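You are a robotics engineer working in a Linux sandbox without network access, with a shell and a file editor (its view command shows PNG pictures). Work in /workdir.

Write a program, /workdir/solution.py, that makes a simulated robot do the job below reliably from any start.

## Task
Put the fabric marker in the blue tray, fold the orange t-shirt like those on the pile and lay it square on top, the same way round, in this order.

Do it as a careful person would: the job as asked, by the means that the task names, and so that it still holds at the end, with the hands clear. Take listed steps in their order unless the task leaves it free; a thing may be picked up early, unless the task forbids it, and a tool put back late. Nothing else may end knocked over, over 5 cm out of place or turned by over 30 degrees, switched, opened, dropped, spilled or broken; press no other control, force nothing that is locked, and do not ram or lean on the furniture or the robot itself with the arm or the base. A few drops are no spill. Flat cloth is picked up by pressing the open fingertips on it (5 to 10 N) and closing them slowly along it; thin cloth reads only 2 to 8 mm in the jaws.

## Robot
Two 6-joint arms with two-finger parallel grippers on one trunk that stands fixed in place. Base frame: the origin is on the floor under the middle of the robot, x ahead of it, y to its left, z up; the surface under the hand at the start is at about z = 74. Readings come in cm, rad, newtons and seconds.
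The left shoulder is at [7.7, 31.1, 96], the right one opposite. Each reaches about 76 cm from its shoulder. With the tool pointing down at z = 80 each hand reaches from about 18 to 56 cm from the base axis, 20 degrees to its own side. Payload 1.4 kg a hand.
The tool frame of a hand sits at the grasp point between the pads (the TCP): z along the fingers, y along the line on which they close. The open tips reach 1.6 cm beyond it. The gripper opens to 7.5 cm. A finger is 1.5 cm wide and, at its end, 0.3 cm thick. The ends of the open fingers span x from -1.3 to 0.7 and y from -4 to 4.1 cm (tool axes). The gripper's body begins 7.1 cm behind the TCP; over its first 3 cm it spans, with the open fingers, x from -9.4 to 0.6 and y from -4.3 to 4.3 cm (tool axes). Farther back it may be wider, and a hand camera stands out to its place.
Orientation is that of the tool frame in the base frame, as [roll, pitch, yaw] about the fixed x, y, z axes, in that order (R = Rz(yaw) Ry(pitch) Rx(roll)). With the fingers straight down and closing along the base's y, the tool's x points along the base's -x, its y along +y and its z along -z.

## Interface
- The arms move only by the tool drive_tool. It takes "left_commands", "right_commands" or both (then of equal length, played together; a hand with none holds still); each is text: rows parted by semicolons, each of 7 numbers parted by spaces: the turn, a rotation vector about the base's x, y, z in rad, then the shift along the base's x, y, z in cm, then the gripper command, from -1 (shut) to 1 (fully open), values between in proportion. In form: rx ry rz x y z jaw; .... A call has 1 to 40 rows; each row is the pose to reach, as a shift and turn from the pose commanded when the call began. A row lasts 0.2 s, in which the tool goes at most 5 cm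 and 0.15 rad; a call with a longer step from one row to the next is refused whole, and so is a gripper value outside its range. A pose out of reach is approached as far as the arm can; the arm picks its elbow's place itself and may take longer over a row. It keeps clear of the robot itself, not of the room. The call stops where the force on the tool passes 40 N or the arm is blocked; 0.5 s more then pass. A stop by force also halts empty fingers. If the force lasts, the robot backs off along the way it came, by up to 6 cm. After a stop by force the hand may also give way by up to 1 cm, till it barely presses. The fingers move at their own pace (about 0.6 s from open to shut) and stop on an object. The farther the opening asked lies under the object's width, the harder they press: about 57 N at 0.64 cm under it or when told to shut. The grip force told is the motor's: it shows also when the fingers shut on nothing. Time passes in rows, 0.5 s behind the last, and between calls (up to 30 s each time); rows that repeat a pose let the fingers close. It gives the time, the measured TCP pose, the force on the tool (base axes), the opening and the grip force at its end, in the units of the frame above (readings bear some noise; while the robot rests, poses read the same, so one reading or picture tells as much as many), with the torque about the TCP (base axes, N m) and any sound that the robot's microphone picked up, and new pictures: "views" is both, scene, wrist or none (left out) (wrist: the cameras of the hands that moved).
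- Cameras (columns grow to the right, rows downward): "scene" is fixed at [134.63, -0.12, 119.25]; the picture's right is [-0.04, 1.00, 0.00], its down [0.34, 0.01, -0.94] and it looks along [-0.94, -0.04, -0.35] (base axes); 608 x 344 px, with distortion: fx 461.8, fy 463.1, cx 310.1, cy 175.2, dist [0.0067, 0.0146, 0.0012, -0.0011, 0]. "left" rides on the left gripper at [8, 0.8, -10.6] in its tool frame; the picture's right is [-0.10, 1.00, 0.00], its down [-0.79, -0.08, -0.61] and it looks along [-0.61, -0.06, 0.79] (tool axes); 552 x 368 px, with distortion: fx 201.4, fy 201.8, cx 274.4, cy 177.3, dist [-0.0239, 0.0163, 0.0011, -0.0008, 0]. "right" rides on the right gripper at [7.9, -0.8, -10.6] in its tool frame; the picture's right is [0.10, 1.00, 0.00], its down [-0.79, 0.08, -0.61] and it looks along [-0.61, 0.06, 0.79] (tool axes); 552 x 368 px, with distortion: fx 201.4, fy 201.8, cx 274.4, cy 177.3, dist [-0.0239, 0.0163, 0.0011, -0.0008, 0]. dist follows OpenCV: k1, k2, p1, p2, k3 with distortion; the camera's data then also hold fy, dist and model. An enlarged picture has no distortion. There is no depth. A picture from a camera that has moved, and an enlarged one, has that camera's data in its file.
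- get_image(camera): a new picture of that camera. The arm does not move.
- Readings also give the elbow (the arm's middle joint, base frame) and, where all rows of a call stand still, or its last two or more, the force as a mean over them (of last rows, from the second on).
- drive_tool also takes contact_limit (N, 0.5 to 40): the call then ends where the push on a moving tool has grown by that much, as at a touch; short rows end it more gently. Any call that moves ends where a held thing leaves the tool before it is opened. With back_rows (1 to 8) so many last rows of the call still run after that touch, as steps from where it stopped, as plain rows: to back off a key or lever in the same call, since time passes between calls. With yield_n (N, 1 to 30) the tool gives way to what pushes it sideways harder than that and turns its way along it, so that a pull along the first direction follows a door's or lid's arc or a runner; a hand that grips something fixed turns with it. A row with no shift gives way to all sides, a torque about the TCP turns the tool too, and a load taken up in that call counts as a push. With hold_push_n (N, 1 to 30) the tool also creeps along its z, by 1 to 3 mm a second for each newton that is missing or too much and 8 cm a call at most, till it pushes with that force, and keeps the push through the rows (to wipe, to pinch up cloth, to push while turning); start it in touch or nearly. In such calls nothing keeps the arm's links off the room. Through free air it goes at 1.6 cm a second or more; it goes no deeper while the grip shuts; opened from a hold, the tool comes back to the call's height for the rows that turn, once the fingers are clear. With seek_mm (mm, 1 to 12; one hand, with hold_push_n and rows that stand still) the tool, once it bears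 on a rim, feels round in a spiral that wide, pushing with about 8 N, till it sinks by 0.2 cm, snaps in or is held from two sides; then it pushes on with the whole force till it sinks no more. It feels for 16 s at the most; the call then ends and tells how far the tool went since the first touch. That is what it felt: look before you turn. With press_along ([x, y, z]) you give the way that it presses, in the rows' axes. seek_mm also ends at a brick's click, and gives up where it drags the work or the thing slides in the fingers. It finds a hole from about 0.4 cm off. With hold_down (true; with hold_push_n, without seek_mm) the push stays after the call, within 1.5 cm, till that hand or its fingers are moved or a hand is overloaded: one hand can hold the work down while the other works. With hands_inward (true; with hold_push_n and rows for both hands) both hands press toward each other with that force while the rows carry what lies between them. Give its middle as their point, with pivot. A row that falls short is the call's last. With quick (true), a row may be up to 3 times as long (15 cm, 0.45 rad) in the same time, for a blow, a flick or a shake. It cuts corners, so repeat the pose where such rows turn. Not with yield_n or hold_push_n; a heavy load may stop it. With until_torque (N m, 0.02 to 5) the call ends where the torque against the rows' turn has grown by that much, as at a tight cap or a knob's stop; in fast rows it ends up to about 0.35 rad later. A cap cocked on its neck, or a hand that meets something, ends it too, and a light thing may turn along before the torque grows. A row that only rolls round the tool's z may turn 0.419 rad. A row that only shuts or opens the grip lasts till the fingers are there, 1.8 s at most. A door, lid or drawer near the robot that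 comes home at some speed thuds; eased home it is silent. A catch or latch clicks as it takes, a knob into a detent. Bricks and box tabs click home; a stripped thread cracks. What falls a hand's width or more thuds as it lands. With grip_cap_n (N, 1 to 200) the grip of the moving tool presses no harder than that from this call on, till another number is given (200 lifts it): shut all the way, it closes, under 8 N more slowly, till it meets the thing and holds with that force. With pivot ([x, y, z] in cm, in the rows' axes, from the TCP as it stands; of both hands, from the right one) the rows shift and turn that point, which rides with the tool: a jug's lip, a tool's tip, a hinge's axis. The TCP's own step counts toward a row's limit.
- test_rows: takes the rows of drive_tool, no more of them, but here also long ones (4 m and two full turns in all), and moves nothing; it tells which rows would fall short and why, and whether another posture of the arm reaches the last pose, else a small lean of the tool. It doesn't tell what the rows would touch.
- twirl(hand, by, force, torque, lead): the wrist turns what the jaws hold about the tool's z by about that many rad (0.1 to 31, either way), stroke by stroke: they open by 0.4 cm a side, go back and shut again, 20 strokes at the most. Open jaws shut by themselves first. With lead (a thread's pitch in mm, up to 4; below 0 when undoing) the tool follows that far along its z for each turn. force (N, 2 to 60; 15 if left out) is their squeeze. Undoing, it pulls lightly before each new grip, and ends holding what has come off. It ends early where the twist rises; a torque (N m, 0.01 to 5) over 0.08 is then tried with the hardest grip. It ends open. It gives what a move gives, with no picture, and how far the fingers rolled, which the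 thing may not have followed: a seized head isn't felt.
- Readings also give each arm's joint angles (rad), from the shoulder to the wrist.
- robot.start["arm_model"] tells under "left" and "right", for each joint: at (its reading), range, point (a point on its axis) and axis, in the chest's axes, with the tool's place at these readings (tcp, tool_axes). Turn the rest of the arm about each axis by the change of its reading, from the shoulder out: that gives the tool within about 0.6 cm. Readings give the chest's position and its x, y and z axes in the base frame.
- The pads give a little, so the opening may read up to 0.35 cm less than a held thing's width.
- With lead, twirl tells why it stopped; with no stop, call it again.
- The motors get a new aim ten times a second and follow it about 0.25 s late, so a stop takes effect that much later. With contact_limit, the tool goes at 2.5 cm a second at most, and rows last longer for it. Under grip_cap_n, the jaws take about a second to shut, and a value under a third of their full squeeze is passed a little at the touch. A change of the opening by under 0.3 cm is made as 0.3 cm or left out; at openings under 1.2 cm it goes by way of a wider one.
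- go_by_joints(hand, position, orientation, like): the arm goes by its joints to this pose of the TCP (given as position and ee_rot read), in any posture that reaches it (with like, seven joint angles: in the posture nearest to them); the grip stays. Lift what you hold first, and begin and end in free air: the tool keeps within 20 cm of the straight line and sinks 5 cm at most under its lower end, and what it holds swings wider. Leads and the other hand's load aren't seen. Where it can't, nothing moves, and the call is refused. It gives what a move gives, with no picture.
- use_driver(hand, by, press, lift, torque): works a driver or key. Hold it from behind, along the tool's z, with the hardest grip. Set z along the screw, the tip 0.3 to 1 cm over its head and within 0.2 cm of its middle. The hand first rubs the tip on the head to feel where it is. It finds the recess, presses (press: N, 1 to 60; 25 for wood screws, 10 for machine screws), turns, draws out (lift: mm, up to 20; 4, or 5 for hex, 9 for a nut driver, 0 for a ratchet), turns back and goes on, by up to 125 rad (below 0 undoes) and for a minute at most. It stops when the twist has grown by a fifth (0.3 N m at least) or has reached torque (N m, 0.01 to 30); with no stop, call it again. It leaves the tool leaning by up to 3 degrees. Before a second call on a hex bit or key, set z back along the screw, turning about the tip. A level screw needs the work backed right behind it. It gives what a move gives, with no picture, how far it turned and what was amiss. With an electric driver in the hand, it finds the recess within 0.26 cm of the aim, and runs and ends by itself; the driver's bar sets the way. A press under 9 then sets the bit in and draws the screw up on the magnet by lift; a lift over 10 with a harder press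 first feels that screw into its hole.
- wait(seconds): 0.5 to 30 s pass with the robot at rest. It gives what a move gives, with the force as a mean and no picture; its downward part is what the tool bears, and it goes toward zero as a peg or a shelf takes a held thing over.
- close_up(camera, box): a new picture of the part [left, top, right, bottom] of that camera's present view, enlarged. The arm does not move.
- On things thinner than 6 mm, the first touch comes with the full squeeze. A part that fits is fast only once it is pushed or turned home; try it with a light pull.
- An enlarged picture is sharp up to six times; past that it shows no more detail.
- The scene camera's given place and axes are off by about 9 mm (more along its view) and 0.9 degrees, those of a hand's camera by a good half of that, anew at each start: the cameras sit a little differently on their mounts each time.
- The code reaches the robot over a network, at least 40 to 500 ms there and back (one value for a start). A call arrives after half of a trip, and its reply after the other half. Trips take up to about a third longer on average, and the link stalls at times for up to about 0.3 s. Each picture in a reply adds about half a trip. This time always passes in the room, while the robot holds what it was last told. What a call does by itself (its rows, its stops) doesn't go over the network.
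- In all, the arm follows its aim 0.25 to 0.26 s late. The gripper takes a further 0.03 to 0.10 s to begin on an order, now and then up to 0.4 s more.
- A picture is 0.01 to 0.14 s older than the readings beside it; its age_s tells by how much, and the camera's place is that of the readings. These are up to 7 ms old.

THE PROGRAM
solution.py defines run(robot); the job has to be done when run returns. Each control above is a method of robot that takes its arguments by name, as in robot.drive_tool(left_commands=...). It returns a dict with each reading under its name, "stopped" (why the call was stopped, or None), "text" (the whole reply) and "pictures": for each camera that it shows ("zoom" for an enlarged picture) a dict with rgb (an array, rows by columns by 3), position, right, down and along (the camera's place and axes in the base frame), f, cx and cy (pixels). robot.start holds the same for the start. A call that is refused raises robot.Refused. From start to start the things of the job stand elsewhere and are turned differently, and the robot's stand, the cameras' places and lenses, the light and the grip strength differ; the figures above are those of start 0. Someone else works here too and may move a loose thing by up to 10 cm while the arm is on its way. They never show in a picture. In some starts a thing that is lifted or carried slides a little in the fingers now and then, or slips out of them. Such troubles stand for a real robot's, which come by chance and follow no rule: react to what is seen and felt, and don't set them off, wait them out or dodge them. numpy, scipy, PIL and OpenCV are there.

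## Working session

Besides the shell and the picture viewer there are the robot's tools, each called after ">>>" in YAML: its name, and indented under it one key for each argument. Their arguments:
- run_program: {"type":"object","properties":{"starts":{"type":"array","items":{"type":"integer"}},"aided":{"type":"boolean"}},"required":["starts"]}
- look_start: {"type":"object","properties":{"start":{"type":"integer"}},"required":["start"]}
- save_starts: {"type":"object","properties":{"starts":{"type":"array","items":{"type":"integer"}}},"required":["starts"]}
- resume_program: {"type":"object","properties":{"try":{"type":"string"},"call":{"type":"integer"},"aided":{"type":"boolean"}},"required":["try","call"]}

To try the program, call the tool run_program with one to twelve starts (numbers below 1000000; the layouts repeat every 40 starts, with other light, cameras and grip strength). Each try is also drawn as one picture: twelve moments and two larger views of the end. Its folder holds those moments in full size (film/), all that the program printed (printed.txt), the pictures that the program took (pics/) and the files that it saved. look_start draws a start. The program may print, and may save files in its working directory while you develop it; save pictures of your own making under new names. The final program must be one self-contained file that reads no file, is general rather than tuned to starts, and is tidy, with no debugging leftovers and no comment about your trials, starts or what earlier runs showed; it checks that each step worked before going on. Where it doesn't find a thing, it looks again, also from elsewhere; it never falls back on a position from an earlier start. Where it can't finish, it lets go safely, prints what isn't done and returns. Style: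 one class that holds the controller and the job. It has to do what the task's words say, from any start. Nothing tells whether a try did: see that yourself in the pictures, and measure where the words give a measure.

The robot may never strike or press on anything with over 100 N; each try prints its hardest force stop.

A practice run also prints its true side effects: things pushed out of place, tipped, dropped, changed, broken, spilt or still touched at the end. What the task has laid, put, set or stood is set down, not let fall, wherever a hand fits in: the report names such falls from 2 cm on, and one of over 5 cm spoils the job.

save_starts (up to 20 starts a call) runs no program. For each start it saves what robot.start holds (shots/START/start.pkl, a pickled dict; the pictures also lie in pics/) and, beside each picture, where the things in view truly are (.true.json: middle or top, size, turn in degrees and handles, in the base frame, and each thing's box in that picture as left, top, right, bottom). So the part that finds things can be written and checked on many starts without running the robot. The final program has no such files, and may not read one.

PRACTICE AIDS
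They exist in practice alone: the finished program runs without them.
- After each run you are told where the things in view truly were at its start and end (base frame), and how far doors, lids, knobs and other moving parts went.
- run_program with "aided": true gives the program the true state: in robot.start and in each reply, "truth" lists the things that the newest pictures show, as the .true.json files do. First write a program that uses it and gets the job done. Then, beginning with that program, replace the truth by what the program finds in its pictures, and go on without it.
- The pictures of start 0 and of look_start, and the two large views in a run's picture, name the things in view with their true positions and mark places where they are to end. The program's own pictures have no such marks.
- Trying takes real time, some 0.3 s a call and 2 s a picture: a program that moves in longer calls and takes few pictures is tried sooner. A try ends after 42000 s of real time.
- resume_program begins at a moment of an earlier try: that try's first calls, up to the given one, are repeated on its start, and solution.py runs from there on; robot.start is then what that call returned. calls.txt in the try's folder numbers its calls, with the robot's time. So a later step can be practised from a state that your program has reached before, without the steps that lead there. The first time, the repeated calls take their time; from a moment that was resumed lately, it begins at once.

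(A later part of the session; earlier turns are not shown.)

```bash
cd /workdir; sed -n 1,420p solution.py
```

```text
"""Puts the fabric marker in the blue tray, then folds the t-shirt onto the pile.

Lengths are in cm, angles in rad. A hand's pose is the point between its fingertips and
the tool's axes, both in the frame of a map of the table that is made at the start.
"""
import re
from contextlib import suppress
from math import acos, asin, atan2, cos, hypot, pi, sin

import cv2
import numpy as np
from scipy import ndimage
from scipy.spatial.transform import Rotation

HANDS = ("left", "right")
SIDE = {"left": 1, "right": -1}
UP = np.array([0.0, 0.0, 1.0])
DOWN = np.diag([-1.0, 1.0, -1.0])

TABLE = 74.0                            # height of the table top
BENCH = (16.0, 76.0, -54.0, 52.0)       # the part of it in use: x from, to, y from, to
CELLS = 4.0                             # cells per cm in which things are outlined
CLOTH = 0.45                            # thickness of a garment lying flat
MARKER_LENGTH, MARKER_RADIUS, MARKER_CAP = 13.6, 0.85, 4.7
PILE_FRINGE = 0.5                       # how far the pile's layers reach beyond the outline of its top
TRAY_FLOOR, TRAY_RIM = 0.4, 3.0         # heights over the table
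TRAY_INSIDE = np.array([17.0, 7.0])

SHOULDER = {"left": np.array([6.0, 30.0, 96.0]), "right": np.array([6.0, -30.0, 96.0])}
BEAM = np.array([[-15.0, -42.0, 78.5], [16.5, 42.0, 87.0]])      # corners of the trunk's part that bears the arms
UPPER_ARM, FOREARM, ELBOW_SET, WRIST = 26.4, 25.224, 0.2402, 7.4
WRIST_TO_TCP = np.array([4.4, 0.0, 16.63])
TCP_TO_TIP = 1.6
WRIST_RANGE = 1.96
OPEN = 7.5
STILL_ROWS = 4                          # end a long move, in which an arm may have begun to sway
STIFFNESS = np.array([8000.0, 8000.0, 8000.0, 1000.0, 1000.0, 1000.0])     # N cm / rad
FRICTION_LAG = np.radians([0.28, 0.7, 0.7, 0.5, 0.5, 0.35])
SAG = np.array([0.0, 2.2e-4, 0.0, 6.8e-4, 6.5e-4, 0.0])                   # unread give, rad / cm of lever

# An arm's errors: joint offsets, the tool's shift and turn, the shoulder's shift and tilt, the share of SAG.
ERROR_SPREAD = np.array([0.008] * 3 + [0.05] * 3 + [0.25] * 3 + [0.006] * 3 + [1.0, 1.0, 0.5] + [0.003] * 2 + [0.1])
ERROR_MEAN = np.array([0.0] * 16 + [-0.0155, 1.0]) / ERROR_SPREAD
POSE_NOISE = np.array([0.13] * 3 + [0.005] * 3)


def turn(vector):
    return cv2.Rodrigues(np.asarray(vector, float))[0]


def turn_vector(matrix):
    return Rotation.from_matrix(matrix).as_rotvec()


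def unit(angle):
    return np.array([cos(angle), sin(angle), 0.0])


def wrap(angle, period=2 * pi):
    return (angle + period / 2) % period - period / 2


def tool(yaw, pitch=0.0):
    """Axes of a hand that points down, faces along yaw and has its fingers pitched forward."""
    return turn(UP * yaw) @ turn([0, -pitch, 0]) @ DOWN


def eased(count):
    """Fractions of a way, one for each row, that start and end gently."""
    t = (np.arange(count) + 0.5) / count
    speed = np.minimum(1, np.minimum(t, 1 - t) / min(0.5, 2.5 / count))
    return np.cumsum(speed) / speed.sum()


def around(point, radius):
    return point[0] - radius, point[0] + radius, point[1] - radius, point[1] + radius


def is_bare(tint):
    return (tint.min(axis=-1) > 0.22) & (tint.max(axis=-1) < 1.4 * tint.min(axis=-1))


def is_orange(tint):
    return (tint[..., 0] > 1.7 * tint[..., 2]) & (tint[..., 0] > tint[..., 1])


def is_blue(tint):
    return tint[..., 2] > 1.7 * tint[..., 0]


class Failed(Exception):
    """A step cannot be finished."""


class ShirtFolder:
    def __init__(self, robot):
        self.robot = robot
        self.last = robot.start
        self.sift = cv2.SIFT_create(contrastThreshold=0.012, edgeThreshold=8)
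        self.map_views = []
        self.scene_pose = self.shirt = self.pile = None
        self.finger_mask, self.table_colour = {}, {}
        self.mount_shift = {hand: np.zeros(3) for hand in HANDS}
        self.arm_error = {hand: ERROR_MEAN for hand in HANDS}
        self.sightings = {hand: [] for hand in HANDS}
        self.commanded, self.goal, self.joints, self.drag, self.trim = {}, {}, {}, {}, {}
        self.not_reached = {}
        for hand in HANDS:
            self.take_over(hand, self.last[hand + "_grip_width"])

    # ---------------------------------------------------------------- kinematics

    @staticmethod
    def inverse(hand, tcp, axes):
        """Joint angles for a pose of the TCP, or None where it is too far."""
        x, y, z = tcp - axes @ WRIST_TO_TCP - SHOULDER[hand]
        heading = atan2(y, x)
        local = turn(-UP * heading) @ axes
        pitch = atan2(local[0, 2], -local[2, 2])
        out, high = hypot(x, y) - 2 - WRIST * sin(pitch), z + WRIST * cos(pitch)
        span = hypot(out, high)
        if not 2 < span < UPPER_ARM + FOREARM:
            return None
        upper = atan2(high, out) + acos((UPPER_ARM ** 2 + span ** 2 - FOREARM ** 2) / (2 * UPPER_ARM * span))
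        fore = atan2(high - UPPER_ARM * sin(upper), out - UPPER_ARM * cos(upper)) - ELBOW_SET
        roll = asin(np.clip(local[1, 2], -1, 1))
        rest = (turn([0, -pitch, 0]) @ turn([roll, 0, 0]) @ DOWN).T @ local
        return np.array([heading, pi / 2 - upper, upper - fore, pi / 2 + fore - pitch, roll,
                         atan2(rest[1, 0], rest[0, 0])])

    @staticmethod
    def forward(hand, q):
        upper = pi / 2 - q[1]
        fore = upper - q[2]
        pitch = pi / 2 + fore - q[3]
        out = 2 + UPPER_ARM * cos(upper) + FOREARM * cos(fore + ELBOW_SET) + WRIST * sin(pitch)
        high = UPPER_ARM * sin(upper) + FOREARM * sin(fore + ELBOW_SET) - WRIST * cos(pitch)
        axes = turn(UP * q[0]) @ turn([0, -pitch, 0]) @ turn([q[4], 0, 0]) @ DOWN @ turn(UP * q[5])
        return SHOULDER[hand] + unit(q[0]) * out + UP * high + axes @ WRIST_TO_TCP, axes

    def jacobian(self, hand, q):
        tcp, axes = self.forward(hand, q)
        columns = []
        for step in np.eye(6) * 1e-4:
            moved, turned = self.forward(hand, q + step)
            spin = turned @ axes.T
            columns.append([*(moved - tcp), spin[2, 1], spin[0, 2], spin[1, 0]])
        return np.array(columns).T / 1e-4

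    def in_reach(self, hand, tip, axes, margin=0.08):
        """An arm whose wrist leans farther out than it reads is not to be trusted near full stretch."""
        q = self.inverse(hand, tip - axes[:, 2] * TCP_TO_TIP, axes)
        bend = 0.4 + 3 * max(0, -self.arm_error[hand][3] * ERROR_SPREAD[3])
        return q is not None and min(2.05 - q[1], q[2] - bend, 3.0 - q[2], 1.53 - abs(q[3]), 1.53 - abs(q[4])) > margin

    @staticmethod
    def leaned(hand, tip, axes, angle):
        """The axes with the fingers leaned away from the shoulder."""
        away = tip - SHOULDER[hand]
        return turn(np.array([away[1], -away[0], 0]) / hypot(*away[:2]) * angle) @ axes

    def lean_needed(self, hand, tip, axes, least=0.0):
        def first(angles):
            return next((a for a in angles if self.in_reach(hand, tip, self.leaned(hand, tip, axes, a))), None)
        rough = first(np.arange(least, 1.6, 0.12))
        if rough is None:
            raise Failed(f"the {hand} hand cannot reach {np.round(tip).tolist()}")
        return rough if rough == least else first(rough - 0.02 * np.arange(5, -1, -1))

    # ---------------------------------------------------------------- where the hands truly are

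    def reading(self, hand):
        return (np.array(self.last[hand + "_position"], float),
                Rotation.from_euler("xyz", self.last[hand + "_ee_rot"]).as_matrix())

    def error_terms(self, hand, q):
        """How each of an arm's errors, as large as its spread, shifts and turns the TCP."""
        tcp, axes = self.forward(hand, q)
        terms = np.zeros((6, len(ERROR_SPREAD)))
        terms[:, :6] = jacobian = self.jacobian(hand, q)
        terms[:3, 6:9] = terms[3:, 9:12] = axes
        terms[:3, 12:15] = np.eye(3)
        x, y, z = tcp - SHOULDER[hand]
        terms[:, 15:17] = [[0, z], [-z, 0], [y, -x], [1, 0], [0, 1], [0, 0]]
        terms[:, 17] = jacobian @ (-jacobian[2] * SAG)
        return terms * ERROR_SPREAD

    def true_pose(self, hand):
        """The fingertips' place and the tool's axes now."""
        tcp, axes = self.reading(hand)
        error = self.error_terms(hand, self.read_joints(hand)) @ self.arm_error[hand]
        axes = turn(error[3:]) @ axes
        return tcp + error[:3] + axes[:, 2] * TCP_TO_TIP, axes

    def read_joints(self, hand):
        q = self.inverse(hand, *self.reading(hand))
        return self.joints[hand] if q is None else q

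    def motor_pose(self, hand, tip, axes, least_lean=0.0, error=np.zeros(6)):
        """The joint angles to read for a true pose, the lean and the twist that it takes to be in
        reach, and the arm's error there."""
        twist = 0.0
        for _ in range(2 if error.any() else 3):
            read_axes = turn(-error[3:]) @ axes @ turn(UP * twist)
            lean = self.lean_needed(hand, tip - error[:3], read_axes, least_lean)
            read_axes = self.leaned(hand, tip - error[:3], read_axes, lean)
            tcp = tip - error[:3] - read_axes[:, 2] * TCP_TO_TIP
            q = self.inverse(hand, tcp, read_axes)
            for _ in range(3):
                excess = q[5] - np.clip(q[5], -WRIST_RANGE, WRIST_RANGE)
                twisted = self.inverse(hand, tcp, read_axes @ turn(UP * -excess)) if excess else None
                if twisted is not None:
                    q, read_axes, twist = twisted, read_axes @ turn(UP * -excess), twist - excess
            error = self.error_terms(hand, q) @ self.arm_error[hand]
            error[:3] += np.cross(error[3:], read_axes[:, 2] * TCP_TO_TIP)
        return q, lean, twist, error

    def reaches(self, hand, tip, axes):
        """Whether the hand can take this pose as it is."""
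        try:
            q, lean, _, _ = self.motor_pose(hand, tip, axes)
        except Failed:
            return False
        return lean == 0 and abs(q[5]) < WRIST_RANGE - 0.05

    def is_clear(self, hand, tip, axes, push):
        """Whether the robot itself is out of the way when the hand pushes down at this pose."""
        q = self.motor_pose(hand, tip, axes)[0]
        row = (*self.forward(hand, self.pushing(hand, q, push)), self.goal[hand][2])
        return "fall short" not in self.robot.test_rows(**{hand + "_commands": self.as_text(hand, [row])})["text"]

    # ---------------------------------------------------------------- motion

    def shortfalls(self):
        """The hands that fell short in the last call, each with the row's number and the distance."""
        found = {hand: re.search(r"\(row (\d+):.*?short by ([\d.]+)", str(value))
                 for key, value in self.last.items() for hand in HANDS if key.startswith(hand) and "reach" in key}
        return {hand: (int(match[1]), float(match[2])) if match else (1, 99.0) for hand, match in found.items()}

    def last_aim(self, hand, rows):
        """The pose that stays commanded when a call has ended with a row that fell short."""
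        short = self.shortfalls()
        number = min(row for row, _ in short.values())
        before, row = ([(*self.commanded[hand], 0.0)] + rows)[number - 1:number + 1]
        missed = short[hand][1] / (np.linalg.norm(row[0] - before[0]) + 1e-3) if hand in short else 0
        return self.between(before, row, [max(1 - missed, 0.1)])[0][:2]

    def aim_after_stop(self, hand):
        """The pose that is commanded after a stop. A blocked arm may have swayed on, so it is told that pose anew."""
        if "blocked" in self.last["stopped"]:
            with suppress(self.robot.Refused):
                self.robot.go_by_joints(hand=hand, position=self.last[hand + "_position"],
                                        orientation=self.last[hand + "_ee_rot"], like=self.last[hand + "_joint angles"])
        return self.reading(hand)

    def take_over(self, hand, width, aim=None):
        """Plan on from where the hand is."""
        self.commanded[hand] = aim or self.reading(hand)
        self.joints[hand] = self.read_joints(hand)
        self.drag[hand], self.trim[hand] = np.zeros(6), np.zeros(3)
        self.goal[hand] = (*self.true_pose(hand), width)

    def motor_path(self, hand, path, push):
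        """TCP commands for a path: leaned where it is far, and with the arm's errors, its
        friction and its give under a downward push allowed for."""
        tips, leans, errors = [], [], [np.zeros(6)]
        for (before, _, _), (tip, axes, _) in zip([self.goal[hand]] + path, path):
            self.trim[hand] = self.trim[hand] * np.exp(-np.linalg.norm(tip - before) / 40)
            tips.append(tip + self.trim[hand])
            _, lean, _, error = self.motor_pose(hand, tips[-1], axes, 0.0, errors[-1])
            leans.append(lean)
            errors.append(error)
        index = np.arange(len(path))
        leans = (np.array(leans) - 0.06 * abs(index[:, None] - index)).max(axis=1)
        pushes = np.interp(np.linspace(0, 1, len(path)), np.linspace(0, 1, np.size(push)), np.ravel(push))
        commands = []
        for tip, (_, axes, width), lean, error, force in zip(tips, path, leans, errors[1:], pushes):
            q = self.motor_pose(hand, tip, axes, lean, error)[0]
            self.drag[hand] = np.clip(self.drag[hand] + (q - self.joints[hand]) / 0.004, -1, 1)
            self.joints[hand] = q
            commands.append((*self.forward(hand, self.pushing(hand, q + FRICTION_LAG * self.drag[hand], force)), width))
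        return commands

    def pushing(self, hand, q, force):
        return q - force * self.jacobian(hand, q)[2] / STIFFNESS if force else q

    @staticmethod
    def between(a, b, parts):
        spin = turn_vector(b[1] @ a[1].T)
        return [(a[0] + (b[0] - a[0]) * t, turn(spin * t) @ a[1], a[2] + (b[2] - a[2]) * t) for t in parts]

    def row_size(self, hand, a, b, step, angle, joint_angle):
        """The way between two poses, in rows of at most this step, turn and turn of a joint."""
        size = max(np.linalg.norm(b[0] - a[0]) / step, np.linalg.norm(turn_vector(b[1] @ a[1].T)) / angle)
        joints = [self.inverse(hand, *pose[:2]) for pose in (a, b)] if joint_angle else [None]
        return size if any(q is None for q in joints) else max(size, abs(joints[1] - joints[0]).max() / joint_angle)

    def subdivided(self, begin, paths, step, angle, joint_angle=None):
        """The hands' paths in step with each other, in rows within these limits. With a limit for
        the joints, they also start and end gently."""
        length = max(len(path) for path in paths.values())
        rows, now = {hand: [] for hand in paths}, dict(begin)
        for i in range(length):
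            then = {hand: path[min(i, len(path) - 1)] for hand, path in paths.items()}
            size = max(self.row_size(hand, now[hand], then[hand], step, angle, joint_angle) for hand in paths)
            count = max(1, int(np.ceil(size - 1e-6)))
            parts = list(range(1, count + 1))
            if joint_angle and size > 0.45:
                parts += [0.35] * (i == 0) + [count - 0.45, count - 0.13] * (i == length - 1)
            for hand in paths:
                rows[hand] += self.between(now[hand], then[hand], np.sort(parts) / count)
            now = then
        return rows

    def as_text(self, hand, rows):
        tcp, axes = self.commanded[hand]
        return "; ".join(" ".join(f"{v:.4f}" for v in (*turn_vector(r @ axes.T), *(p - tcp),
                                                      np.clip(2 * w / OPEN - 1, -1, 1))) for p, r, w in rows)

    def move(self, step, push, **paths):
        """Take the hands through their waypoints (tip, axes, opening); None keeps a value.
        Tells whether they got there."""
        for hand, path in paths.items():
            filled = [self.goal[hand]]
            for point in path:
                filled.append(tuple(old if new is None else new for old, new in zip(filled[-1], point)))
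            paths[hand] = [(np.asarray(tip, float), axes, width) for tip, axes, width in filled[1:]]
        paths = self.subdivided(self.goal, paths, step, 0.13)
        commands = {hand: self.motor_path(hand, path, push) for hand, path in paths.items()}
        begin = {hand: (*self.commanded[hand], self.goal[hand][2]) for hand in paths}
        rows = self.subdivided(begin, commands, 4.95, 0.149, 0.22)
        if any(np.linalg.norm(path[-1][0] - self.goal[hand][0]) > 10 for hand, path in paths.items()):
            rows = {hand: own + own[-1:] * STILL_ROWS for hand, own in rows.items()}
        for first in range(0, len(next(iter(rows.values()))), 40):
            part = {hand: all_rows[first:first + 40] for hand, all_rows in rows.items()}
            self.last = self.robot.drive_tool(**{hand + "_commands": self.as_text(hand, part[hand]) for hand in part})
            if self.last["stopped"] or self.shortfalls():
                gaps = [[row[0] for row in path] - self.true_pose(hand)[0] for hand, path in paths.items()]
                done = int(np.linalg.norm(gaps, axis=2).sum(axis=0).argmin())
                self.not_reached = {hand: path[min(done + 1, len(path) - 1):] for hand, path in paths.items()}
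                for hand in paths:
                    aim = self.aim_after_stop(hand) if self.last["stopped"] else self.last_aim(hand, part[hand])
                    self.take_over(hand, paths[hand][done][2], aim)
                return False
            for hand in paths:
                self.commanded[hand] = part[hand][-1][:2]
        for hand in paths:
            self.goal[hand] = paths[hand][-1]
        return True

    def must_move(self, step=4.0, push=0.0, slack=0.0, **paths):
        """As move, but it may end short by the slack. What a stop leaves of the way is tried once
        more, slowly, unless force stopped it."""
        for speed in (step, min(step, 1.5)):
            if self.move(speed, push, **paths):
                return
            paths = self.not_reached
            if all(np.linalg.norm(path[-1][0] - self.goal[hand][0]) < slack for hand, path in paths.items()):
                return
            if "force" in str(self.last["stopped"]):
                break
        raise Failed(f"an arm did not get through ({self.last['stopped'] or 'it fell short'})")

    def settle(self, *hands):
        """Let the next moves make up for what the soft arms miss of their goals."""
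        for hand in hands:
            self.trim[hand] = self.trim[hand] + np.clip(self.goal[hand][0] - self.true_pose(hand)[0], -1.5, 1.5)

    def opening(self, hand):
        return self.last[hand + "_grip_width"]
    # ---------------------------------------------------------------- pictures

    @staticmethod
    def new_view(picture, camera):
        u, _, vt = np.linalg.svd(np.array([picture["right"], picture["down"], picture["along"]], float).T)
        lens = np.array([[picture["f"], 0, picture["cx"]], [0, picture.get("fy", picture["f"]), picture["cy"]],
                         [0, 0, 1]], float)
        return {"camera": camera, "rgb": np.ascontiguousarray(picture["rgb"]), "lens": lens,
                "dist": np.array(picture.get("dist", [0] * 5), float),
                "place": np.array(picture["position"], float), "axes": u @ vt}

    @staticmethod
    def project(view, points):
        """Pixels of points; far outside the picture for those behind or beside the camera."""
        local = (points - view["place"]) @ view["axes"]
        depth = np.maximum(local[..., 2], 1e-3)
        x, y = np.clip(local[..., 0] / depth, -3, 3), np.clip(local[..., 1] / depth, -3, 3)
        k1, k2, p1, p2, k3 = view["dist"]
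        r = x * x + y * y
        gain = 1 + r * (k1 + r * (k2 + r * k3))
        gain = np.where(r < 3.5, gain, 1)
        u = x * gain + 2 * p1 * x * y + p2 * (r + 2 * x * x)
        v = y * gain + 2 * p2 * x * y + p1 * (r + 2 * y * y)
        (fx, _, cx), (_, fy, cy) = view["lens"][:2]
        return np.stack([np.where(local[..., 2] > 0, fx * u + cx, -99), fy * v + cy], -1)

    @staticmethod
    def rays(view, pixels):
        flat = cv2.undistortPoints(np.array(pixels, float).reshape(-1, 1, 2), view["lens"], view["dist"])
        return np.c_[flat.reshape(-1, 2), np.ones(len(flat))]

    @staticmethod
    def grid(box, height, scale):
        """Points of a level rectangle; rows run along x and columns along y."""
        x, y = np.meshgrid(np.arange(box[0], box[1], 1 / scale), np.arange(box[2], box[3], 1 / scale), indexing="ij")
        return np.stack([x, y, np.full_like(x, height)], -1)

    def sample(self, view, points):
        """The view's colours at a grid of points, and which of them it shows."""
        pixels = self.project(view, points).astype(np.float32)
        free = np.ones(view["rgb"].shape[:2], np.uint8)
        if view["camera"] in self.finger_mask:
            free[self.finger_mask[view["camera"]]] = 0
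        free[[0, 1, -2, -1]] = free[:, [0, 1, -2, -1]] = 0
        return (cv2.remap(view["rgb"], pixels, None, cv2.INTER_LINEAR).astype(np.float32),
                cv2.remap(free, pixels, None, cv2.INTER_NEAREST) > 0)

    def find_table_colour(self, views):
        """The colour that the bare table has in a camera; it is the palest thing in its views."""
        samples = (self.sample(view, self.grid(BENCH, TABLE, 1.0)) for view in views)
```

>>> run_program:
  starts: [301,302,303,304,305,306,307,308,309,310,311,312]

```text
start 301: the program ran to its end; ended at 205 s after 85 calls; force stops 0; side effects: none; picture: runs/068_start301/film.png
truly, at the start (base frame, cm): fabric marker middle [37.6, 26.2, 74.8], turned 4.0 degrees; blue tray top [55.3, -41.2, 74.4], turned -105.0 degrees; orange t-shirt middle [42.8, 1.0, 74.2], its own corners (two of the hem, then the upper outer ends) [[18.5, 16.0, 74.2], [20.9, -17.2, 74.2], [56.0, -23.3, 74.3], [52.5, 27.0, 74.3]], the middle of its top edge [63.1, 2.5, 74.2], 100% lying open; folded orange t-shirt middle [30.5, -34.2, 79.2], turned -92.0 degrees; folded orange t-shirt middle [30.3, -34.3, 77.1], turned -91.0 degrees; folded orange t-shirt middle [30.9, -35.1, 75.0], turned -94.0 degrees; blue tray middle [55.3, -41.2, 75.5], turned -105.0 degrees
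truly, at the end (base frame, cm): fabric marker middle [54.6, -40.7, 75.2], turned 75.0 degrees; blue tray top [55.3, -41.2, 74.4], turned -105.0 degrees; orange t-shirt middle [28.7, -34.5, 81.7], its own corners (two of the hem, then the upper outer ends) [[38.0, -32.1, 81.2], [37.9, -38.3, 81.1], [33.2, -29.4, 82.0], [32.3, -41.3, 82.4]], the middle of its top edge [40.1, -34.4, 80.4], 26% lying open; folded orange t-shirt middle [30.5, -34.2, 79.2], turned -92.0 degrees; folded orange t-shirt middle [30.3, -34.3, 77.1], turned -91.0 degrees; folded orange t-shirt middle [30.9, -35.1, 75.0], turned -94.0 degrees; blue tray middle [55.3, -41.2, 75.5], turned -105.0 degrees
Done: the marker is in the tray and the t-shirt lies folded on the pile.

start 302: the program ran to its end; ended at 248 s after 95 calls; force stops 0; side effects: none; picture: runs/068_start302/film.png
truly, at the start (base frame, cm): fabric marker middle [55.3, 36.5, 74.8], turned 2.0 degrees; blue tray top [53.8, -39.1, 74.4], turned -84.0 degrees; orange t-shirt middle [42.8, 1.0, 74.2], its own corners (two of the hem, then the upper outer ends) [[18.5, 16.0, 74.2], [20.9, -17.2, 74.2], [56.0, -23.3, 74.3], [52.5, 27.0, 74.3]], the middle of its top edge [63.1, 2.5, 74.2], 100% lying open; folded orange t-shirt middle [30.8, -30.4, 79.2], turned -87.0 degrees; folded orange t-shirt middle [30.9, -30.2, 77.1], turned -86.0 degrees; folded orange t-shirt middle [31.5, -30.9, 75.0], turned -89.0 degrees; blue tray middle [53.8, -39.1, 75.5], turned -84.0 degrees
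truly, at the end (base frame, cm): fabric marker middle [52.6, -39.4, 75.2], turned -85.0 degrees; blue tray top [53.8, -39.1, 74.4], turned -84.0 degrees; orange t-shirt middle [29.8, -30.7, 81.7], its own corners (two of the hem, then the upper outer ends) [[39.1, -27.5, 81.1], [39.3, -34.9, 81.2], [34.1, -26.6, 82.0], [34.9, -36.3, 82.6]], the middle of its top edge [40.9, -31.6, 80.8], 26% lying open; folded orange t-shirt middle [30.8, -30.4, 79.2], turned -87.0 degrees; folded orange t-shirt middle [30.9, -30.2, 77.1], turned -86.0 degrees; folded orange t-shirt middle [31.5, -30.9, 75.0], turned -89.0 degrees; blue tray middle [53.8, -39.1, 75.5], turned -84.0 degrees
Done: the marker is in the tray and the t-shirt lies folded on the pile.

start 303: the program ran to its end; ended at 216 s after 86 calls; force stops 0; side effects: none; picture: runs/068_start303/film.png
truly, at the start (base frame, cm): fabric marker middle [56.4, 33.1, 74.8], turned 3.0 degrees; blue tray top [54.0, -35.9, 74.4], turned -96.0 degrees; orange t-shirt middle [42.8, 1.0, 74.2], its own corners (two of the hem, then the upper outer ends) [[18.5, 16.0, 74.2], [20.9, -17.2, 74.2], [56.0, -23.3, 74.3], [52.5, 27.0, 74.3]], the middle of its top edge [63.1, 2.5, 74.2], 100% lying open; folded orange t-shirt middle [31.6, -35.3, 79.2], turned -97.0 degrees; folded orange t-shirt middle [31.4, -35.8, 77.1], turned -96.0 degrees; folded orange t-shirt middle [31.9, -36.6, 75.0], turned -99.0 degrees
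truly, at the end (base frame, cm): fabric marker middle [53.0, -35.8, 75.2], turned -95.0 degrees; orange t-shirt middle [30.9, -34.3, 81.9], its own corners (two of the hem, then the upper outer ends) [[39.9, -32.6, 80.9], [37.8, -36.9, 81.1], [35.6, -37.4, 81.6], [35.3, -39.1, 82.7]], the middle of its top edge [42.4, -35.3, 80.4], 25% lying open; folded orange t-shirt middle [31.6, -35.3, 79.2], turned -97.0 degrees; folded orange t-shirt middle [31.4, -35.8, 77.1], turned -96.0 degrees; folded orange t-shirt middle [31.9, -36.6, 75.0], turned -99.0 degrees; blue tray middle [54.0, -35.9, 75.5], turned -96.0 degrees
Done: the marker is in the tray and the t-shirt lies folded on the pile.

start 304: the program ran to its end; ended at 218 s after 86 calls; force stops 0; side effects: none; picture: runs/068_start304/film.png
truly, at the start (base frame, cm): fabric marker middle [38.5, 41.1, 74.8], turned -1.0 degrees; blue tray top [61.9, -35.6, 74.4], turned -92.0 degrees; orange t-shirt middle [42.8, 1.0, 74.2], its own corners (two of the hem, then the upper outer ends) [[18.5, 16.0, 74.2], [20.9, -17.2, 74.2], [56.0, -23.3, 74.3], [52.5, 27.0, 74.3]], the middle of its top edge [63.1, 2.5, 74.2], 100% lying open; folded orange t-shirt middle [31.1, -30.5, 79.2], turned -97.0 degrees; folded orange t-shirt middle [30.9, -30.9, 77.1], turned -96.0 degrees; folded orange t-shirt middle [31.5, -31.7, 75.0], turned -98.0 degrees
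truly, at the end (base frame, cm): fabric marker middle [61.0, -35.8, 75.2], turned -90.0 degrees; blue tray top [61.8, -35.6, 74.4], turned -92.0 degrees; orange t-shirt middle [30.1, -30.2, 81.9], its own corners (two of the hem, then the upper outer ends) [[35.7, -29.2, 81.4], [38.2, -32.2, 81.2], [35.6, -29.2, 82.3], [33.4, -36.3, 81.5]], the middle of its top edge [41.7, -32.2, 80.4], 26% lying open; folded orange t-shirt middle [31.1, -30.5, 79.2], turned -97.0 degrees; folded orange t-shirt middle [30.9, -30.9, 77.1], turned -96.0 degrees; folded orange t-shirt middle [31.5, -31.7, 75.0], turned -98.0 degrees
Done: the marker is in the tray and the t-shirt lies folded on the pile.

start 305: the program ran to its end; ended at 255 s after 86 calls; force stops 0; side effects: none; picture: runs/068_start305/film.png
truly, at the start (base frame, cm): fabric marker middle [42.0, 38.2, 74.8], turned -32.0 degrees; blue tray top [55.4, -42.4, 74.4], turned -90.0 degrees; orange t-shirt middle [42.8, 1.0, 74.2], its own corners (two of the hem, then the upper outer ends) [[18.5, 16.0, 74.2], [20.9, -17.2, 74.2], [56.0, -23.3, 74.3], [52.5, 27.0, 74.3]], the middle of its top edge [63.1, 2.5, 74.2], 100% lying open; folded orange t-shirt middle [31.3, -37.8, 79.2], turned -91.0 degrees; folded orange t-shirt middle [31.2, -37.8, 77.1], turned -90.0 degrees; folded orange t-shirt middle [31.7, -38.6, 75.0], turned -93.0 degrees; blue tray middle [55.4, -42.4, 75.5], turned -90.0 degrees
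truly, at the end (base frame, cm): fabric marker middle [54.8, -42.6, 75.2], turned -89.0 degrees; blue tray top [55.4, -42.4, 74.4], turned -90.0 degrees; orange t-shirt middle [30.9, -38.3, 81.8], its own corners (two of the hem, then the upper outer ends) [[37.3, -34.6, 81.0], [40.4, -39.4, 81.0], [35.1, -34.3, 82.4], [33.7, -46.0, 81.3]], the middle of its top edge [41.6, -39.6, 80.4], 26% lying open; folded orange t-shirt middle [31.3, -37.8, 79.2], turned -91.0 degrees; folded orange t-shirt middle [31.2, -37.8, 77.1], turned -90.0 degrees; folded orange t-shirt middle [31.7, -38.6, 75.0], turned -93.0 degrees; blue tray middle [55.4, -42.4, 75.5], turned -90.0 degrees
Done: the marker is in the tray and the t-shirt lies folded on the pile.

start 306: the program ran to its end; ended at 238 s after 85 calls; force stops 0; side effects: none; picture: runs/068_start306/film.png
truly, at the start (base frame, cm): fabric marker middle [42.2, 35.8, 74.8], turned -49.0 degrees; blue tray top [57.0, -37.2, 74.4], turned -83.0 degrees; orange t-shirt middle [42.8, 1.0, 74.2], its own corners (two of the hem, then the upper outer ends) [[18.5, 16.0, 74.2], [20.9, -17.2, 74.2], [56.0, -23.3, 74.3], [52.5, 27.0, 74.3]], the middle of its top edge [63.1, 2.5, 74.2], 100% lying open; folded orange t-shirt middle [30.5, -37.5, 79.2], turned -90.0 degrees; folded orange t-shirt middle [30.6, -37.4, 77.1], turned -89.0 degrees; folded orange t-shirt middle [31.0, -38.1, 75.0], turned -91.0 degrees; blue tray middle [57.0, -37.2, 75.5], turned -83.0 degrees
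truly, at the end (base frame, cm): fabric marker middle [56.5, -36.8, 75.2], turned -84.0 degrees; blue tray top [57.5, -37.2, 74.4], turned -83.0 degrees; orange t-shirt middle [30.1, -37.8, 81.9], its own corners (two of the hem, then the upper outer ends) [[39.8, -35.8, 81.2], [37.8, -37.4, 81.4], [36.4, -37.8, 82.3], [34.0, -42.9, 81.8]], the middle of its top edge [40.8, -37.9, 80.4], 26% lying open; folded orange t-shirt middle [30.5, -37.5, 79.2], turned -90.0 degrees; folded orange t-shirt middle [30.6, -37.4, 77.1], turned -89.0 degrees; folded orange t-shirt middle [31.0, -38.1, 75.0], turned -91.0 degrees; blue tray middle [57.5, -37.2, 75.5], turned -83.0 degrees
Done: the marker is in the tray and the t-shirt lies folded on the pile.

start 307: the program ran to its end; ended at 215 s after 85 calls; force stops 0; side effects: none; picture: runs/068_start307/film.png
truly, at the start (base frame, cm): fabric marker middle [38.1, 29.2, 74.8], turned 2.0 degrees; blue tray top [58.8, -40.5, 74.4], turned -83.0 degrees; orange t-shirt middle [42.8, 1.0, 74.2], its own corners (two of the hem, then the upper outer ends) [[18.5, 16.0, 74.2], [20.9, -17.2, 74.2], [56.0, -23.3, 74.3], [52.5, 27.0, 74.3]], the middle of its top edge [63.1, 2.5, 74.2], 100% lying open; folded orange t-shirt middle [31.0, -34.0, 79.2], turned -99.0 degrees; folded orange t-shirt middle [30.8, -34.5, 77.1], turned -97.0 degrees; folded orange t-shirt middle [31.3, -35.4, 75.0], turned -100.0 degrees; blue tray middle [58.8, -40.5, 75.5], turned -83.0 degrees
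truly, at the end (base frame, cm): fabric marker middle [58.0, -40.8, 75.2], turned -83.0 degrees; blue tray top [58.8, -40.5, 74.4], turned -83.0 degrees; orange t-shirt middle [30.5, -33.4, 81.8], its own corners (two of the hem, then the upper outer ends) [[38.7, -31.7, 81.8], [39.7, -35.0, 80.7], [37.1, -34.6, 81.3], [33.6, -39.1, 82.3]], the middle of its top edge [42.0, -34.1, 81.5], 25% lying open; folded orange t-shirt middle [30.9, -34.0, 79.2], turned -99.0 degrees; folded orange t-shirt middle [30.8, -34.5, 77.1], turned -98.0 degrees; folded orange t-shirt middle [31.3, -35.4, 75.0], turned -100.0 degrees; blue tray middle [58.8, -40.5, 75.5], turned -83.0 degrees
Done: the marker is in the tray and the t-shirt lies folded on the pile.

start 308: the program ran to its end; ended at 250 s after 88 calls; force stops 0; side effects: none; picture: runs/068_start308/film.png
truly, at the start (base frame, cm): fabric marker middle [54.1, 37.0, 74.8], turned 7.0 degrees; blue tray top [59.5, -37.8, 74.4], turned -104.0 degrees; orange t-shirt middle [42.8, 1.0, 74.2], its own corners (two of the hem, then the upper outer ends) [[18.5, 16.0, 74.2], [20.9, -17.2, 74.2], [56.0, -23.3, 74.3], [52.5, 27.0, 74.3]], the middle of its top edge [63.1, 2.5, 74.2], 100% lying open; folded orange t-shirt middle [31.4, -28.8, 79.2], turned -94.0 degrees; folded orange t-shirt middle [31.2, -29.1, 77.1], turned -93.0 degrees; folded orange t-shirt middle [31.8, -29.9, 75.0], turned -96.0 degrees; blue tray middle [59.5, -37.8, 75.5], turned -104.0 degrees
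truly, at the end (base frame, cm): fabric marker middle [58.8, -37.2, 75.2], turned 76.0 degrees; blue tray top [59.3, -37.8, 74.4], turned -104.0 degrees; orange t-shirt middle [30.4, -28.1, 81.9], its own corners (two of the hem, then the upper outer ends) [[39.3, -25.5, 81.2], [38.9, -28.1, 81.4], [34.4, -24.8, 82.0], [35.1, -33.2, 82.5]], the middle of its top edge [41.8, -28.9, 80.4], 26% lying open; folded orange t-shirt middle [31.4, -28.8, 79.2], turned -94.0 degrees; folded orange t-shirt middle [31.2, -29.1, 77.1], turned -93.0 degrees; folded orange t-shirt middle [31.8, -29.9, 75.0], turned -96.0 degrees; blue tray middle [59.3, -37.8, 75.5], turned -104.0 degrees
Done: the marker is in the tray and the t-shirt lies folded on the pile.

start 309: the program ran to its end; ended at 227 s after 89 calls; force stops 0; side effects: none; picture: runs/068_start309/film.png
truly, at the start (base frame, cm): fabric marker middle [38.3, 25.3, 74.8], turned 0.0 degrees; blue tray top [66.2, -30.7, 74.4], turned -101.0 degrees; orange t-shirt middle [42.8, 1.0, 74.2], its own corners (two of the hem, then the upper outer ends) [[18.5, 16.0, 74.2], [20.9, -17.2, 74.2], [56.0, -23.3, 74.3], [52.5, 27.0, 74.3]], the middle of its top edge [63.1, 2.5, 74.2], 100% lying open; folded orange t-shirt middle [32.3, -34.1, 79.2], turned -88.0 degrees; folded orange t-shirt middle [32.4, -33.8, 77.1], turned -86.0 degrees; folded orange t-shirt middle [33.1, -34.6, 75.0], turned -89.0 degrees; blue tray middle [66.2, -30.7, 75.5], turned -101.0 degrees
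truly, at the end (base frame, cm): fabric marker middle [65.5, -30.5, 75.2], turned 75.0 degrees; blue tray top [66.1, -30.7, 74.4], turned -101.0 degrees; orange t-shirt middle [31.3, -34.3, 81.9], its own corners (two of the hem, then the upper outer ends) [[38.1, -31.1, 80.4], [40.0, -35.3, 81.3], [36.4, -33.2, 81.7], [35.1, -41.0, 81.8]], the middle of its top edge [43.0, -34.0, 80.4], 25% lying open; folded orange t-shirt middle [32.3, -34.1, 79.2], turned -88.0 degrees; folded orange t-shirt middle [32.4, -33.8, 77.1], turned -86.0 degrees; folded orange t-shirt middle [33.1, -34.6, 75.0], turned -89.0 degrees
Done: the marker is in the tray and the t-shirt lies folded on the pile.

start 310: the program ran to its end; ended at 221 s after 85 calls; force stops 0; side effects: none; picture: runs/068_start310/film.png
truly, at the start (base frame, cm): fabric marker middle [37.0, 30.5, 74.8], turned -17.0 degrees; blue tray top [63.6, -37.1, 74.4], turned -118.0 degrees; orange t-shirt middle [42.8, 1.0, 74.2], its own corners (two of the hem, then the upper outer ends) [[18.5, 16.0, 74.2], [20.9, -17.2, 74.2], [56.0, -23.3, 74.3], [52.5, 27.0, 74.3]], the middle of its top edge [63.1, 2.5, 74.2], 100% lying open; folded orange t-shirt middle [31.7, -35.7, 79.2], turned -86.0 degrees; folded orange t-shirt middle [31.7, -35.4, 77.1], turned -85.0 degrees; folded orange t-shirt middle [32.4, -36.1, 75.0], turned -88.0 degrees
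truly, at the end (base frame, cm): fabric marker middle [62.5, -36.5, 75.2], turned 62.0 degrees; blue tray top [62.9, -37.1, 74.4], turned -117.0 degrees; orange t-shirt middle [30.4, -36.0, 81.7], its own corners (two of the hem, then the upper outer ends) [[39.9, -32.7, 80.9], [40.6, -39.6, 81.2], [33.9, -29.9, 81.4], [34.2, -41.2, 82.3]], the middle of its top edge [41.8, -36.6, 80.5], 25% lying open; folded orange t-shirt middle [31.6, -35.7, 79.2], turned -86.0 degrees; folded orange t-shirt middle [31.7, -35.4, 77.1], turned -85.0 degrees; folded orange t-shirt middle [32.4, -36.1, 75.0], turned -88.0 degrees
Done: the marker is in the tray and the t-shirt lies folded on the pile.

start 311: the program ran to its end; ended at 242 s after 96 calls; force stops 0; side effects: none; picture: runs/068_start311/film.png
truly, at the start (base frame, cm): fabric marker middle [50.2, 36.1, 74.8], turned -39.0 degrees; blue tray top [61.2, -38.5, 74.4], turned -97.0 degrees; orange t-shirt middle [42.8, 1.0, 74.2], its own corners (two of the hem, then the upper outer ends) [[18.5, 16.0, 74.2], [20.9, -17.2, 74.2], [56.0, -23.3, 74.3], [52.5, 27.0, 74.3]], the middle of its top edge [63.1, 2.5, 74.2], 100% lying open; folded orange t-shirt middle [31.6, -37.3, 79.2], turned -90.0 degrees; folded orange t-shirt middle [31.7, -37.2, 77.1], turned -89.0 degrees; folded orange t-shirt middle [32.1, -38.0, 75.0], turned -91.0 degrees
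truly, at the end (base frame, cm): fabric marker middle [60.2, -38.9, 75.2], turned -95.0 degrees; blue tray top [61.1, -38.5, 74.4], turned -97.0 degrees; orange t-shirt middle [30.9, -36.6, 81.6], its own corners (two of the hem, then the upper outer ends) [[40.6, -29.9, 80.7], [39.9, -42.4, 80.6], [36.8, -39.0, 81.1], [35.5, -41.9, 82.2]], the middle of its top edge [42.4, -36.1, 80.4], 27% lying open; folded orange t-shirt middle [31.6, -37.3, 79.2], turned -90.0 degrees; folded orange t-shirt middle [31.7, -37.2, 77.1], turned -89.0 degrees; folded orange t-shirt middle [32.1, -38.0, 75.0], turned -91.0 degrees
Done: the marker is in the tray and the t-shirt lies folded on the pile.

start 312: the program ran to its end; ended at 298 s after 136 calls; force stops 0; side effects: none; picture: runs/068_start312/film.png
truly, at the start (base frame, cm): fabric marker middle [36.2, 35.9, 74.8], turned -8.0 degrees; blue tray top [56.3, -38.0, 74.4], turned -70.0 degrees; orange t-shirt middle [42.8, 1.0, 74.2], its own corners (two of the hem, then the upper outer ends) [[18.5, 16.0, 74.2], [20.9, -17.2, 74.2], [56.0, -23.3, 74.3], [52.5, 27.0, 74.3]], the middle of its top edge [63.1, 2.5, 74.2], 100% lying open; folded orange t-shirt middle [31.7, -28.6, 79.2], turned -91.0 degrees; folded orange t-shirt middle [31.8, -28.5, 77.1], turned -90.0 degrees; folded orange t-shirt middle [32.2, -29.3, 75.0], turned -92.0 degrees
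truly, at the end (base frame, cm): fabric marker middle [55.5, -38.3, 75.2], turned -70.0 degrees; blue tray top [56.3, -38.0, 74.4], turned -70.0 degrees; orange t-shirt middle [31.1, -28.3, 81.8], its own corners (two of the hem, then the upper outer ends) [[39.5, -26.8, 81.1], [39.9, -29.2, 81.6], [36.2, -24.7, 81.7], [36.9, -34.8, 82.2]], the middle of its top edge [42.1, -28.9, 80.4], 26% lying open; folded orange t-shirt middle [31.7, -28.6, 79.2], turned -91.0 degrees; folded orange t-shirt middle [31.8, -28.5, 77.1], turned -90.0 degrees; folded orange t-shirt middle [32.2, -29.3, 75.0], turned -92.0 degrees; blue tray middle [56.3, -38.0, 75.5], turned -70.0 degrees
Done: the marker is in the tray and the t-shirt lies folded on the pile.
```

>>> save_starts:
  starts: [301,302,303,304,305,306,307,308,309,310,311,312]

```text
shots/301: start.pkl, pics/000_scene.true.json, pics/000_right.true.json, pics/000_left.true.json
shots/302: start.pkl, pics/000_scene.true.json, pics/000_right.true.json, pics/000_left.true.json
shots/303: start.pkl, pics/000_scene.true.json, pics/000_right.true.json, pics/000_left.true.json
shots/304: start.pkl, pics/000_scene.true.json, pics/000_right.true.json, pics/000_left.true.json
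shots/305: start.pkl, pics/000_scene.true.json, pics/000_right.true.json, pics/000_left.true.json
shots/306: start.pkl, pics/000_scene.true.json, pics/000_right.true.json, pics/000_left.true.json
shots/307: start.pkl, pics/000_scene.true.json, pics/000_right.true.json, pics/000_left.true.json
shots/308: start.pkl, pics/000_scene.true.json, pics/000_right.true.json, pics/000_left.true.json
shots/309: start.pkl, pics/000_scene.true.json, pics/000_right.true.json, pics/000_left.true.json
shots/310: start.pkl, pics/000_scene.true.json, pics/000_right.true.json, pics/000_left.true.json
shots/311: start.pkl, pics/000_scene.true.json, pics/000_right.true.json, pics/000_left.true.json
shots/312: start.pkl, pics/000_scene.true.json, pics/000_right.true.json, pics/000_left.true.json
```

```bash
cd /workdir/dev; cat judge.py; ls ../runs/068_start312; cat ../runs/068_start312/printed.txt
```

```text
"""judge.py run-prefix: rebuilds the map from a try's saved pictures and measures the laid shirt against the pile"""
import sys,glob,json,types,os,pickle,cv2,numpy as np; sys.path.insert(0,'/workdir/dev')
from off import S,show,truth
from hang import plane
from scipy.spatial.transform import Rotation as Rot
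def replay(d):
    k=int(d.split('start')[1]); st=pickle.load(open(f'/workdir/shots/{k}/start.pkl','rb')); j=S.ShirtFolder(types.SimpleNamespace(start=st)); mount={}
    for h in S.HANDS:
        v=j.new_view(st['pictures'][h],h); p,R=j.reading(h); mount[h]=(R.T@(v['place']-p),R.T@v['axes'])
    sc=j.new_view(st['pictures']['scene'],'scene'); V=[]
    for f in sorted(glob.glob(d+'/pics/*.png'))[3:]:
        c=f.split('_')[-1][:-4]; pic=json.load(open(f[:-3]+'json')); pic['rgb']=cv2.imread(f)[...,::-1]; v=j.new_view(pic,'scene' if c=='zoom' else c); v['file']=f
        if c=='zoom':
            v['place'],v['axes']=sc['place'],sc['axes']; v['arms']=[]
            for h in S.HANDS:
                o=[x for x in V if x['camera']==h][-1]; q=j.inverse(h,o['tcp'],o['tool']); sh=S.SHOULDER[h]
                el=sh+S.unit(q[0])*(2+S.UPPER_ARM*np.sin(q[1]))+S.UP*S.UPPER_ARM*np.cos(q[1]); ch=[sh-S.UP*10,sh,el,o['tcp']-o['tool']@S.WRIST_TO_TCP,o['tcp']]
                v['arms'].append(np.linspace(ch[:-1],ch[1:],5).reshape(-1,3))
        else:
            R=v['axes']@mount[c][1].T; p=v['place']-R@mount[c][0]; v.update(tcp=p,tool=R,mount=mount[c],terms=j.error_terms(c,j.inverse(c,p,R)))
        V.append(v)
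    j.tour=lambda *a:V[:10]; j.scene_views=lambda:V[10:12]; j.survey(); j.pile=j.find_pile(V[:12])
    for v in V[12:]:
        if v['camera']=='scene':
            if j.scene_pose: v['place'],v['axes']=j.scene_pose
        else:
            s=j.sight(v)
            if s and v['surprise']<2: j.note_sighting(v,*s)
    del j.tour,j.scene_views
    return j,V
def one(d):
    c='/tmp/j_'+os.path.basename(d)+'.pkl'
    if os.path.exists(c): return pickle.load(open(c,'rb'))
    j,V=replay(d); p=j.pile; t=S.unit(p['angle']); n=S.unit(p['angle']+np.pi/2); sc=9
    last=max(i for i in range(2,len(V)) if [v['camera'] for v in V[i-2:i+1]]==['right','right','scene']); F=V[last-2:last+1]
    def ext(views,z):
        pts=j.patches(views,S.around(p['middle'],20),[z],S.is_orange,0.85)[0]; u=(pts-p['middle'])@t; v=(pts-p['middle'])@n; return u.min(),u.max(),v.min(),v.max()
    a=ext(F[:2],p['middle'][2]+1.2); b=ext(V[:12],p['middle'][2]-1.5)
    top=j.height_of(F,p['middle'],p['angle'],(8,7),p['middle'][2]+np.arange(-1,6,.25))[0]
    lk=j.find_chest(F,np.r_[p['middle'][:2],top],p['angle'])
    o='%s pile u %.1f %.1f v %.1f %.1f | with shirt u %.1f %.1f v %.1f %.1f | top +%.1f like %.2f off %+.1f %+.1f'%(os.path.basename(d),*b,*a,top-p['middle'][2],lk[0],*lk[1])
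    im=plane(j,F[0],p['middle']+S.UP*1.6+t*.5,t,n,(-16,16),(-14,14),sc); cv2.rectangle(im,(int((14-9.45)*sc),int((16-11.45)*sc)),(int((14+9.45)*sc),int((16+11.45)*sc)),(0,255,0),1)
    z=F[2]['rgb']; z=cv2.resize(z,(int(z.shape[1]*288/z.shape[0]),288),interpolation=cv2.INTER_AREA); m=z.shape[1]//2; z=np.pad(z,((0,0),(170,170),(0,0)))[:,m:m+340]
    im=np.ascontiguousarray(np.hstack([im,z])); cv2.putText(im,os.path.basename(d),(4,16),0,.5,(255,255,0),1)
    pickle.dump((o,im),open(c,'wb')); return o,im
if __name__=='__main__':
    from multiprocessing import Pool
    cv2.setNumThreads(1)
    R=Pool(2).map(one,sorted(sum([glob.glob('/workdir/runs/'+a+'*') for a in sys.argv[1:]],[]),key=lambda s:int(s.split('start')[1])),1)
    print('\n'.join(r[0] for r in R)); show([r[1] for r in R],3)
calls.txt
film
film.png
pics
printed.txt
solution.py
Done: the marker is in the tray and the t-shirt lies folded on the pile.
```

```bash
cd /workdir/dev; export OMP_NUM_THREADS=1 OPENBLAS_NUM_THREADS=1; timeout 570 python3 judge.py 068; cat ../runs/068_start312/calls.txt | cut -c1-150 | awk 'NR>15' | head -130
```

```text
068_start301 pile u -12.6 11.6 v -9.4 9.3 | with shirt u -11.9 11.3 v -9.3 9.0 | top +3.2 like 0.92 off +0.5 +0.8
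068_start302 pile u -12.0 11.3 v -9.2 9.2 | with shirt u -11.3 11.5 v -10.3 9.0 | top +2.8 like 0.71 off +0.8 +0.5
068_start303 pile u -12.5 11.4 v -9.1 9.1 | with shirt u -11.1 12.3 v -8.4 10.1 | top +3.5 like 0.94 off +1.8 +1.5
068_start304 pile u -12.5 11.4 v -9.6 9.2 | with shirt u -10.9 12.2 v -8.7 9.3 | top +3.8 like 0.84 off +1.5 +0.2
068_start305 pile u -12.2 11.4 v -9.1 9.2 | with shirt u -10.9 11.7 v -10.5 8.9 | top +3.2 like 0.76 off +1.2 -0.5
068_start306 pile u -11.9 11.4 v -9.1 9.2 | with shirt u -11.0 12.1 v -9.4 8.7 | top +3.8 like 0.92 off +1.5 -0.2
068_start307 pile u -12.6 11.3 v -9.5 9.3 | with shirt u -11.0 11.8 v -8.2 10.1 | top +3.2 like 0.90 off +1.2 +1.0
068_start308 pile u -11.4 11.3 v -9.2 9.2 | with shirt u -11.0 11.7 v -8.4 9.7 | top +5.2 like 0.81 off +1.0 +0.8
068_start309 pile u -11.3 11.1 v -9.3 9.3 | with shirt u -11.5 11.8 v -8.9 8.8 | top +4.0 like 0.84 off +1.2 +0.5
068_start310 pile u -11.4 11.5 v -9.2 9.1 | with shirt u -11.6 12.1 v -9.1 8.9 | top +2.8 like 0.82 off +0.8 -0.2
068_start311 pile u -11.1 11.4 v -9.2 9.1 | with shirt u -11.2 11.9 v -8.5 10.7 | top +2.8 like 0.90 off +1.2 +1.8
068_start312 pile u -11.5 11.2 v -9.1 9.0 | with shirt u -11.0 11.8 v -8.6 9.2 | top +3.0 like 0.86 off +1.5 +0.2
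16 22.7 s close_up
17 22.8 s close_up
18 39.8 s drive_tool
19 39.9 s get_image
20 40.5 s get_image
21 45.5 s drive_tool
22 45.6 s get_image
23 46.2 s get_image
24 51.0 s drive_tool
25 51.0 s get_image
26 51.6 s get_image
27 57.0 s drive_tool
28 57.1 s get_image
29 57.7 s get_image
30 61.8 s drive_tool
31 61.8 s get_image
32 62.4 s get_image
33 62.9 s close_up
34 63.0 s close_up
35 69.3 s drive_tool
36 69.4 s get_image
37 71.0 s drive_tool
38 73.5 s drive_tool
39 75.0 s drive_tool
40 76.4 s drive_tool
41 81.8 s drive_tool
42 84.2 s drive_tool
43 86.2 s drive_tool
44 88.0 s drive_tool
45 88.1 s get_image
46 92.8 s drive_tool
47 92.8 s close_up
48 92.9 s close_up
49 98.4 s drive_tool
50 98.5 s get_image
51 99.1 s get_image
52 104.0 s drive_tool
53 104.1 s get_image
54 104.6 s get_image
55 109.5 s drive_tool
56 109.5 s get_image
57 110.0 s get_image
58 115.4 s drive_tool
59 115.5 s get_image
60 116.0 s get_image
61 120.1 s drive_tool
62 120.2 s get_image
63 120.8 s get_image
64 121.3 s close_up
65 121.4 s close_up
66 129.4 s drive_tool
67 129.4 s get_image
68 131.0 s drive_tool
69 133.4 s drive_tool
70 134.9 s drive_tool
71 136.3 s drive_tool
72 144.5 s drive_tool
73 144.5 s close_up
74 147.2 s drive_tool
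75 149.0 s drive_tool
76 151.0 s drive_tool
77 151.1 s get_image
78 155.8 s drive_tool
79 155.8 s close_up
80 155.9 s close_up
81 161.4 s drive_tool
82 161.4 s get_image
83 161.9 s get_image
84 167.0 s drive_tool
85 167.0 s get_image
86 167.6 s get_image
87 172.3 s drive_tool
88 172.3 s get_image
89 172.7 s get_image
90 178.0 s drive_tool
91 178.1 s get_image
92 178.7 s get_image
93 182.7 s drive_tool
94 182.8 s get_image
95 183.3 s get_image
96 183.7 s close_up
97 183.8 s close_up
98 191.0 s drive_tool
99 191.1 s get_image
100 191.5 s get_image
101 191.9 s test_rows
102 192.0 s test_rows
103 192.0 s test_rows
104 194.9 s drive_tool
105 195.6 s drive_tool
106 205.4 s drive_tool
107 207.0 s drive_tool
108 208.4 s drive_tool
109 214.6 s drive_tool
110 219.9 s drive_tool
111 222.2 s drive_tool
112 227.5 s drive_tool
113 229.3 s drive_tool
114 231.2 s drive_tool
115 235.7 s drive_tool
116 235.8 s get_image
117 243.4 s drive_tool
118 243.5 s get_image
119 244.0 s get_image
120 244.4 s close_up
121 248.6 s drive_tool
122 250.2 s drive_tool
123 259.7 s drive_tool
124 261.3 s drive_tool
125 264.3 s drive_tool
126 269.5 s drive_tool
127 273.8 s drive_tool
128 276.5 s drive_tool
129 278.4 s drive_tool
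130 284.3 s drive_tool
131 287.1 s drive_tool
132 287.1 s get_image
133 293.3 s drive_tool
134 293.4 s get_image
135 297.9 s drive_tool
136 297.9 s close_up
```

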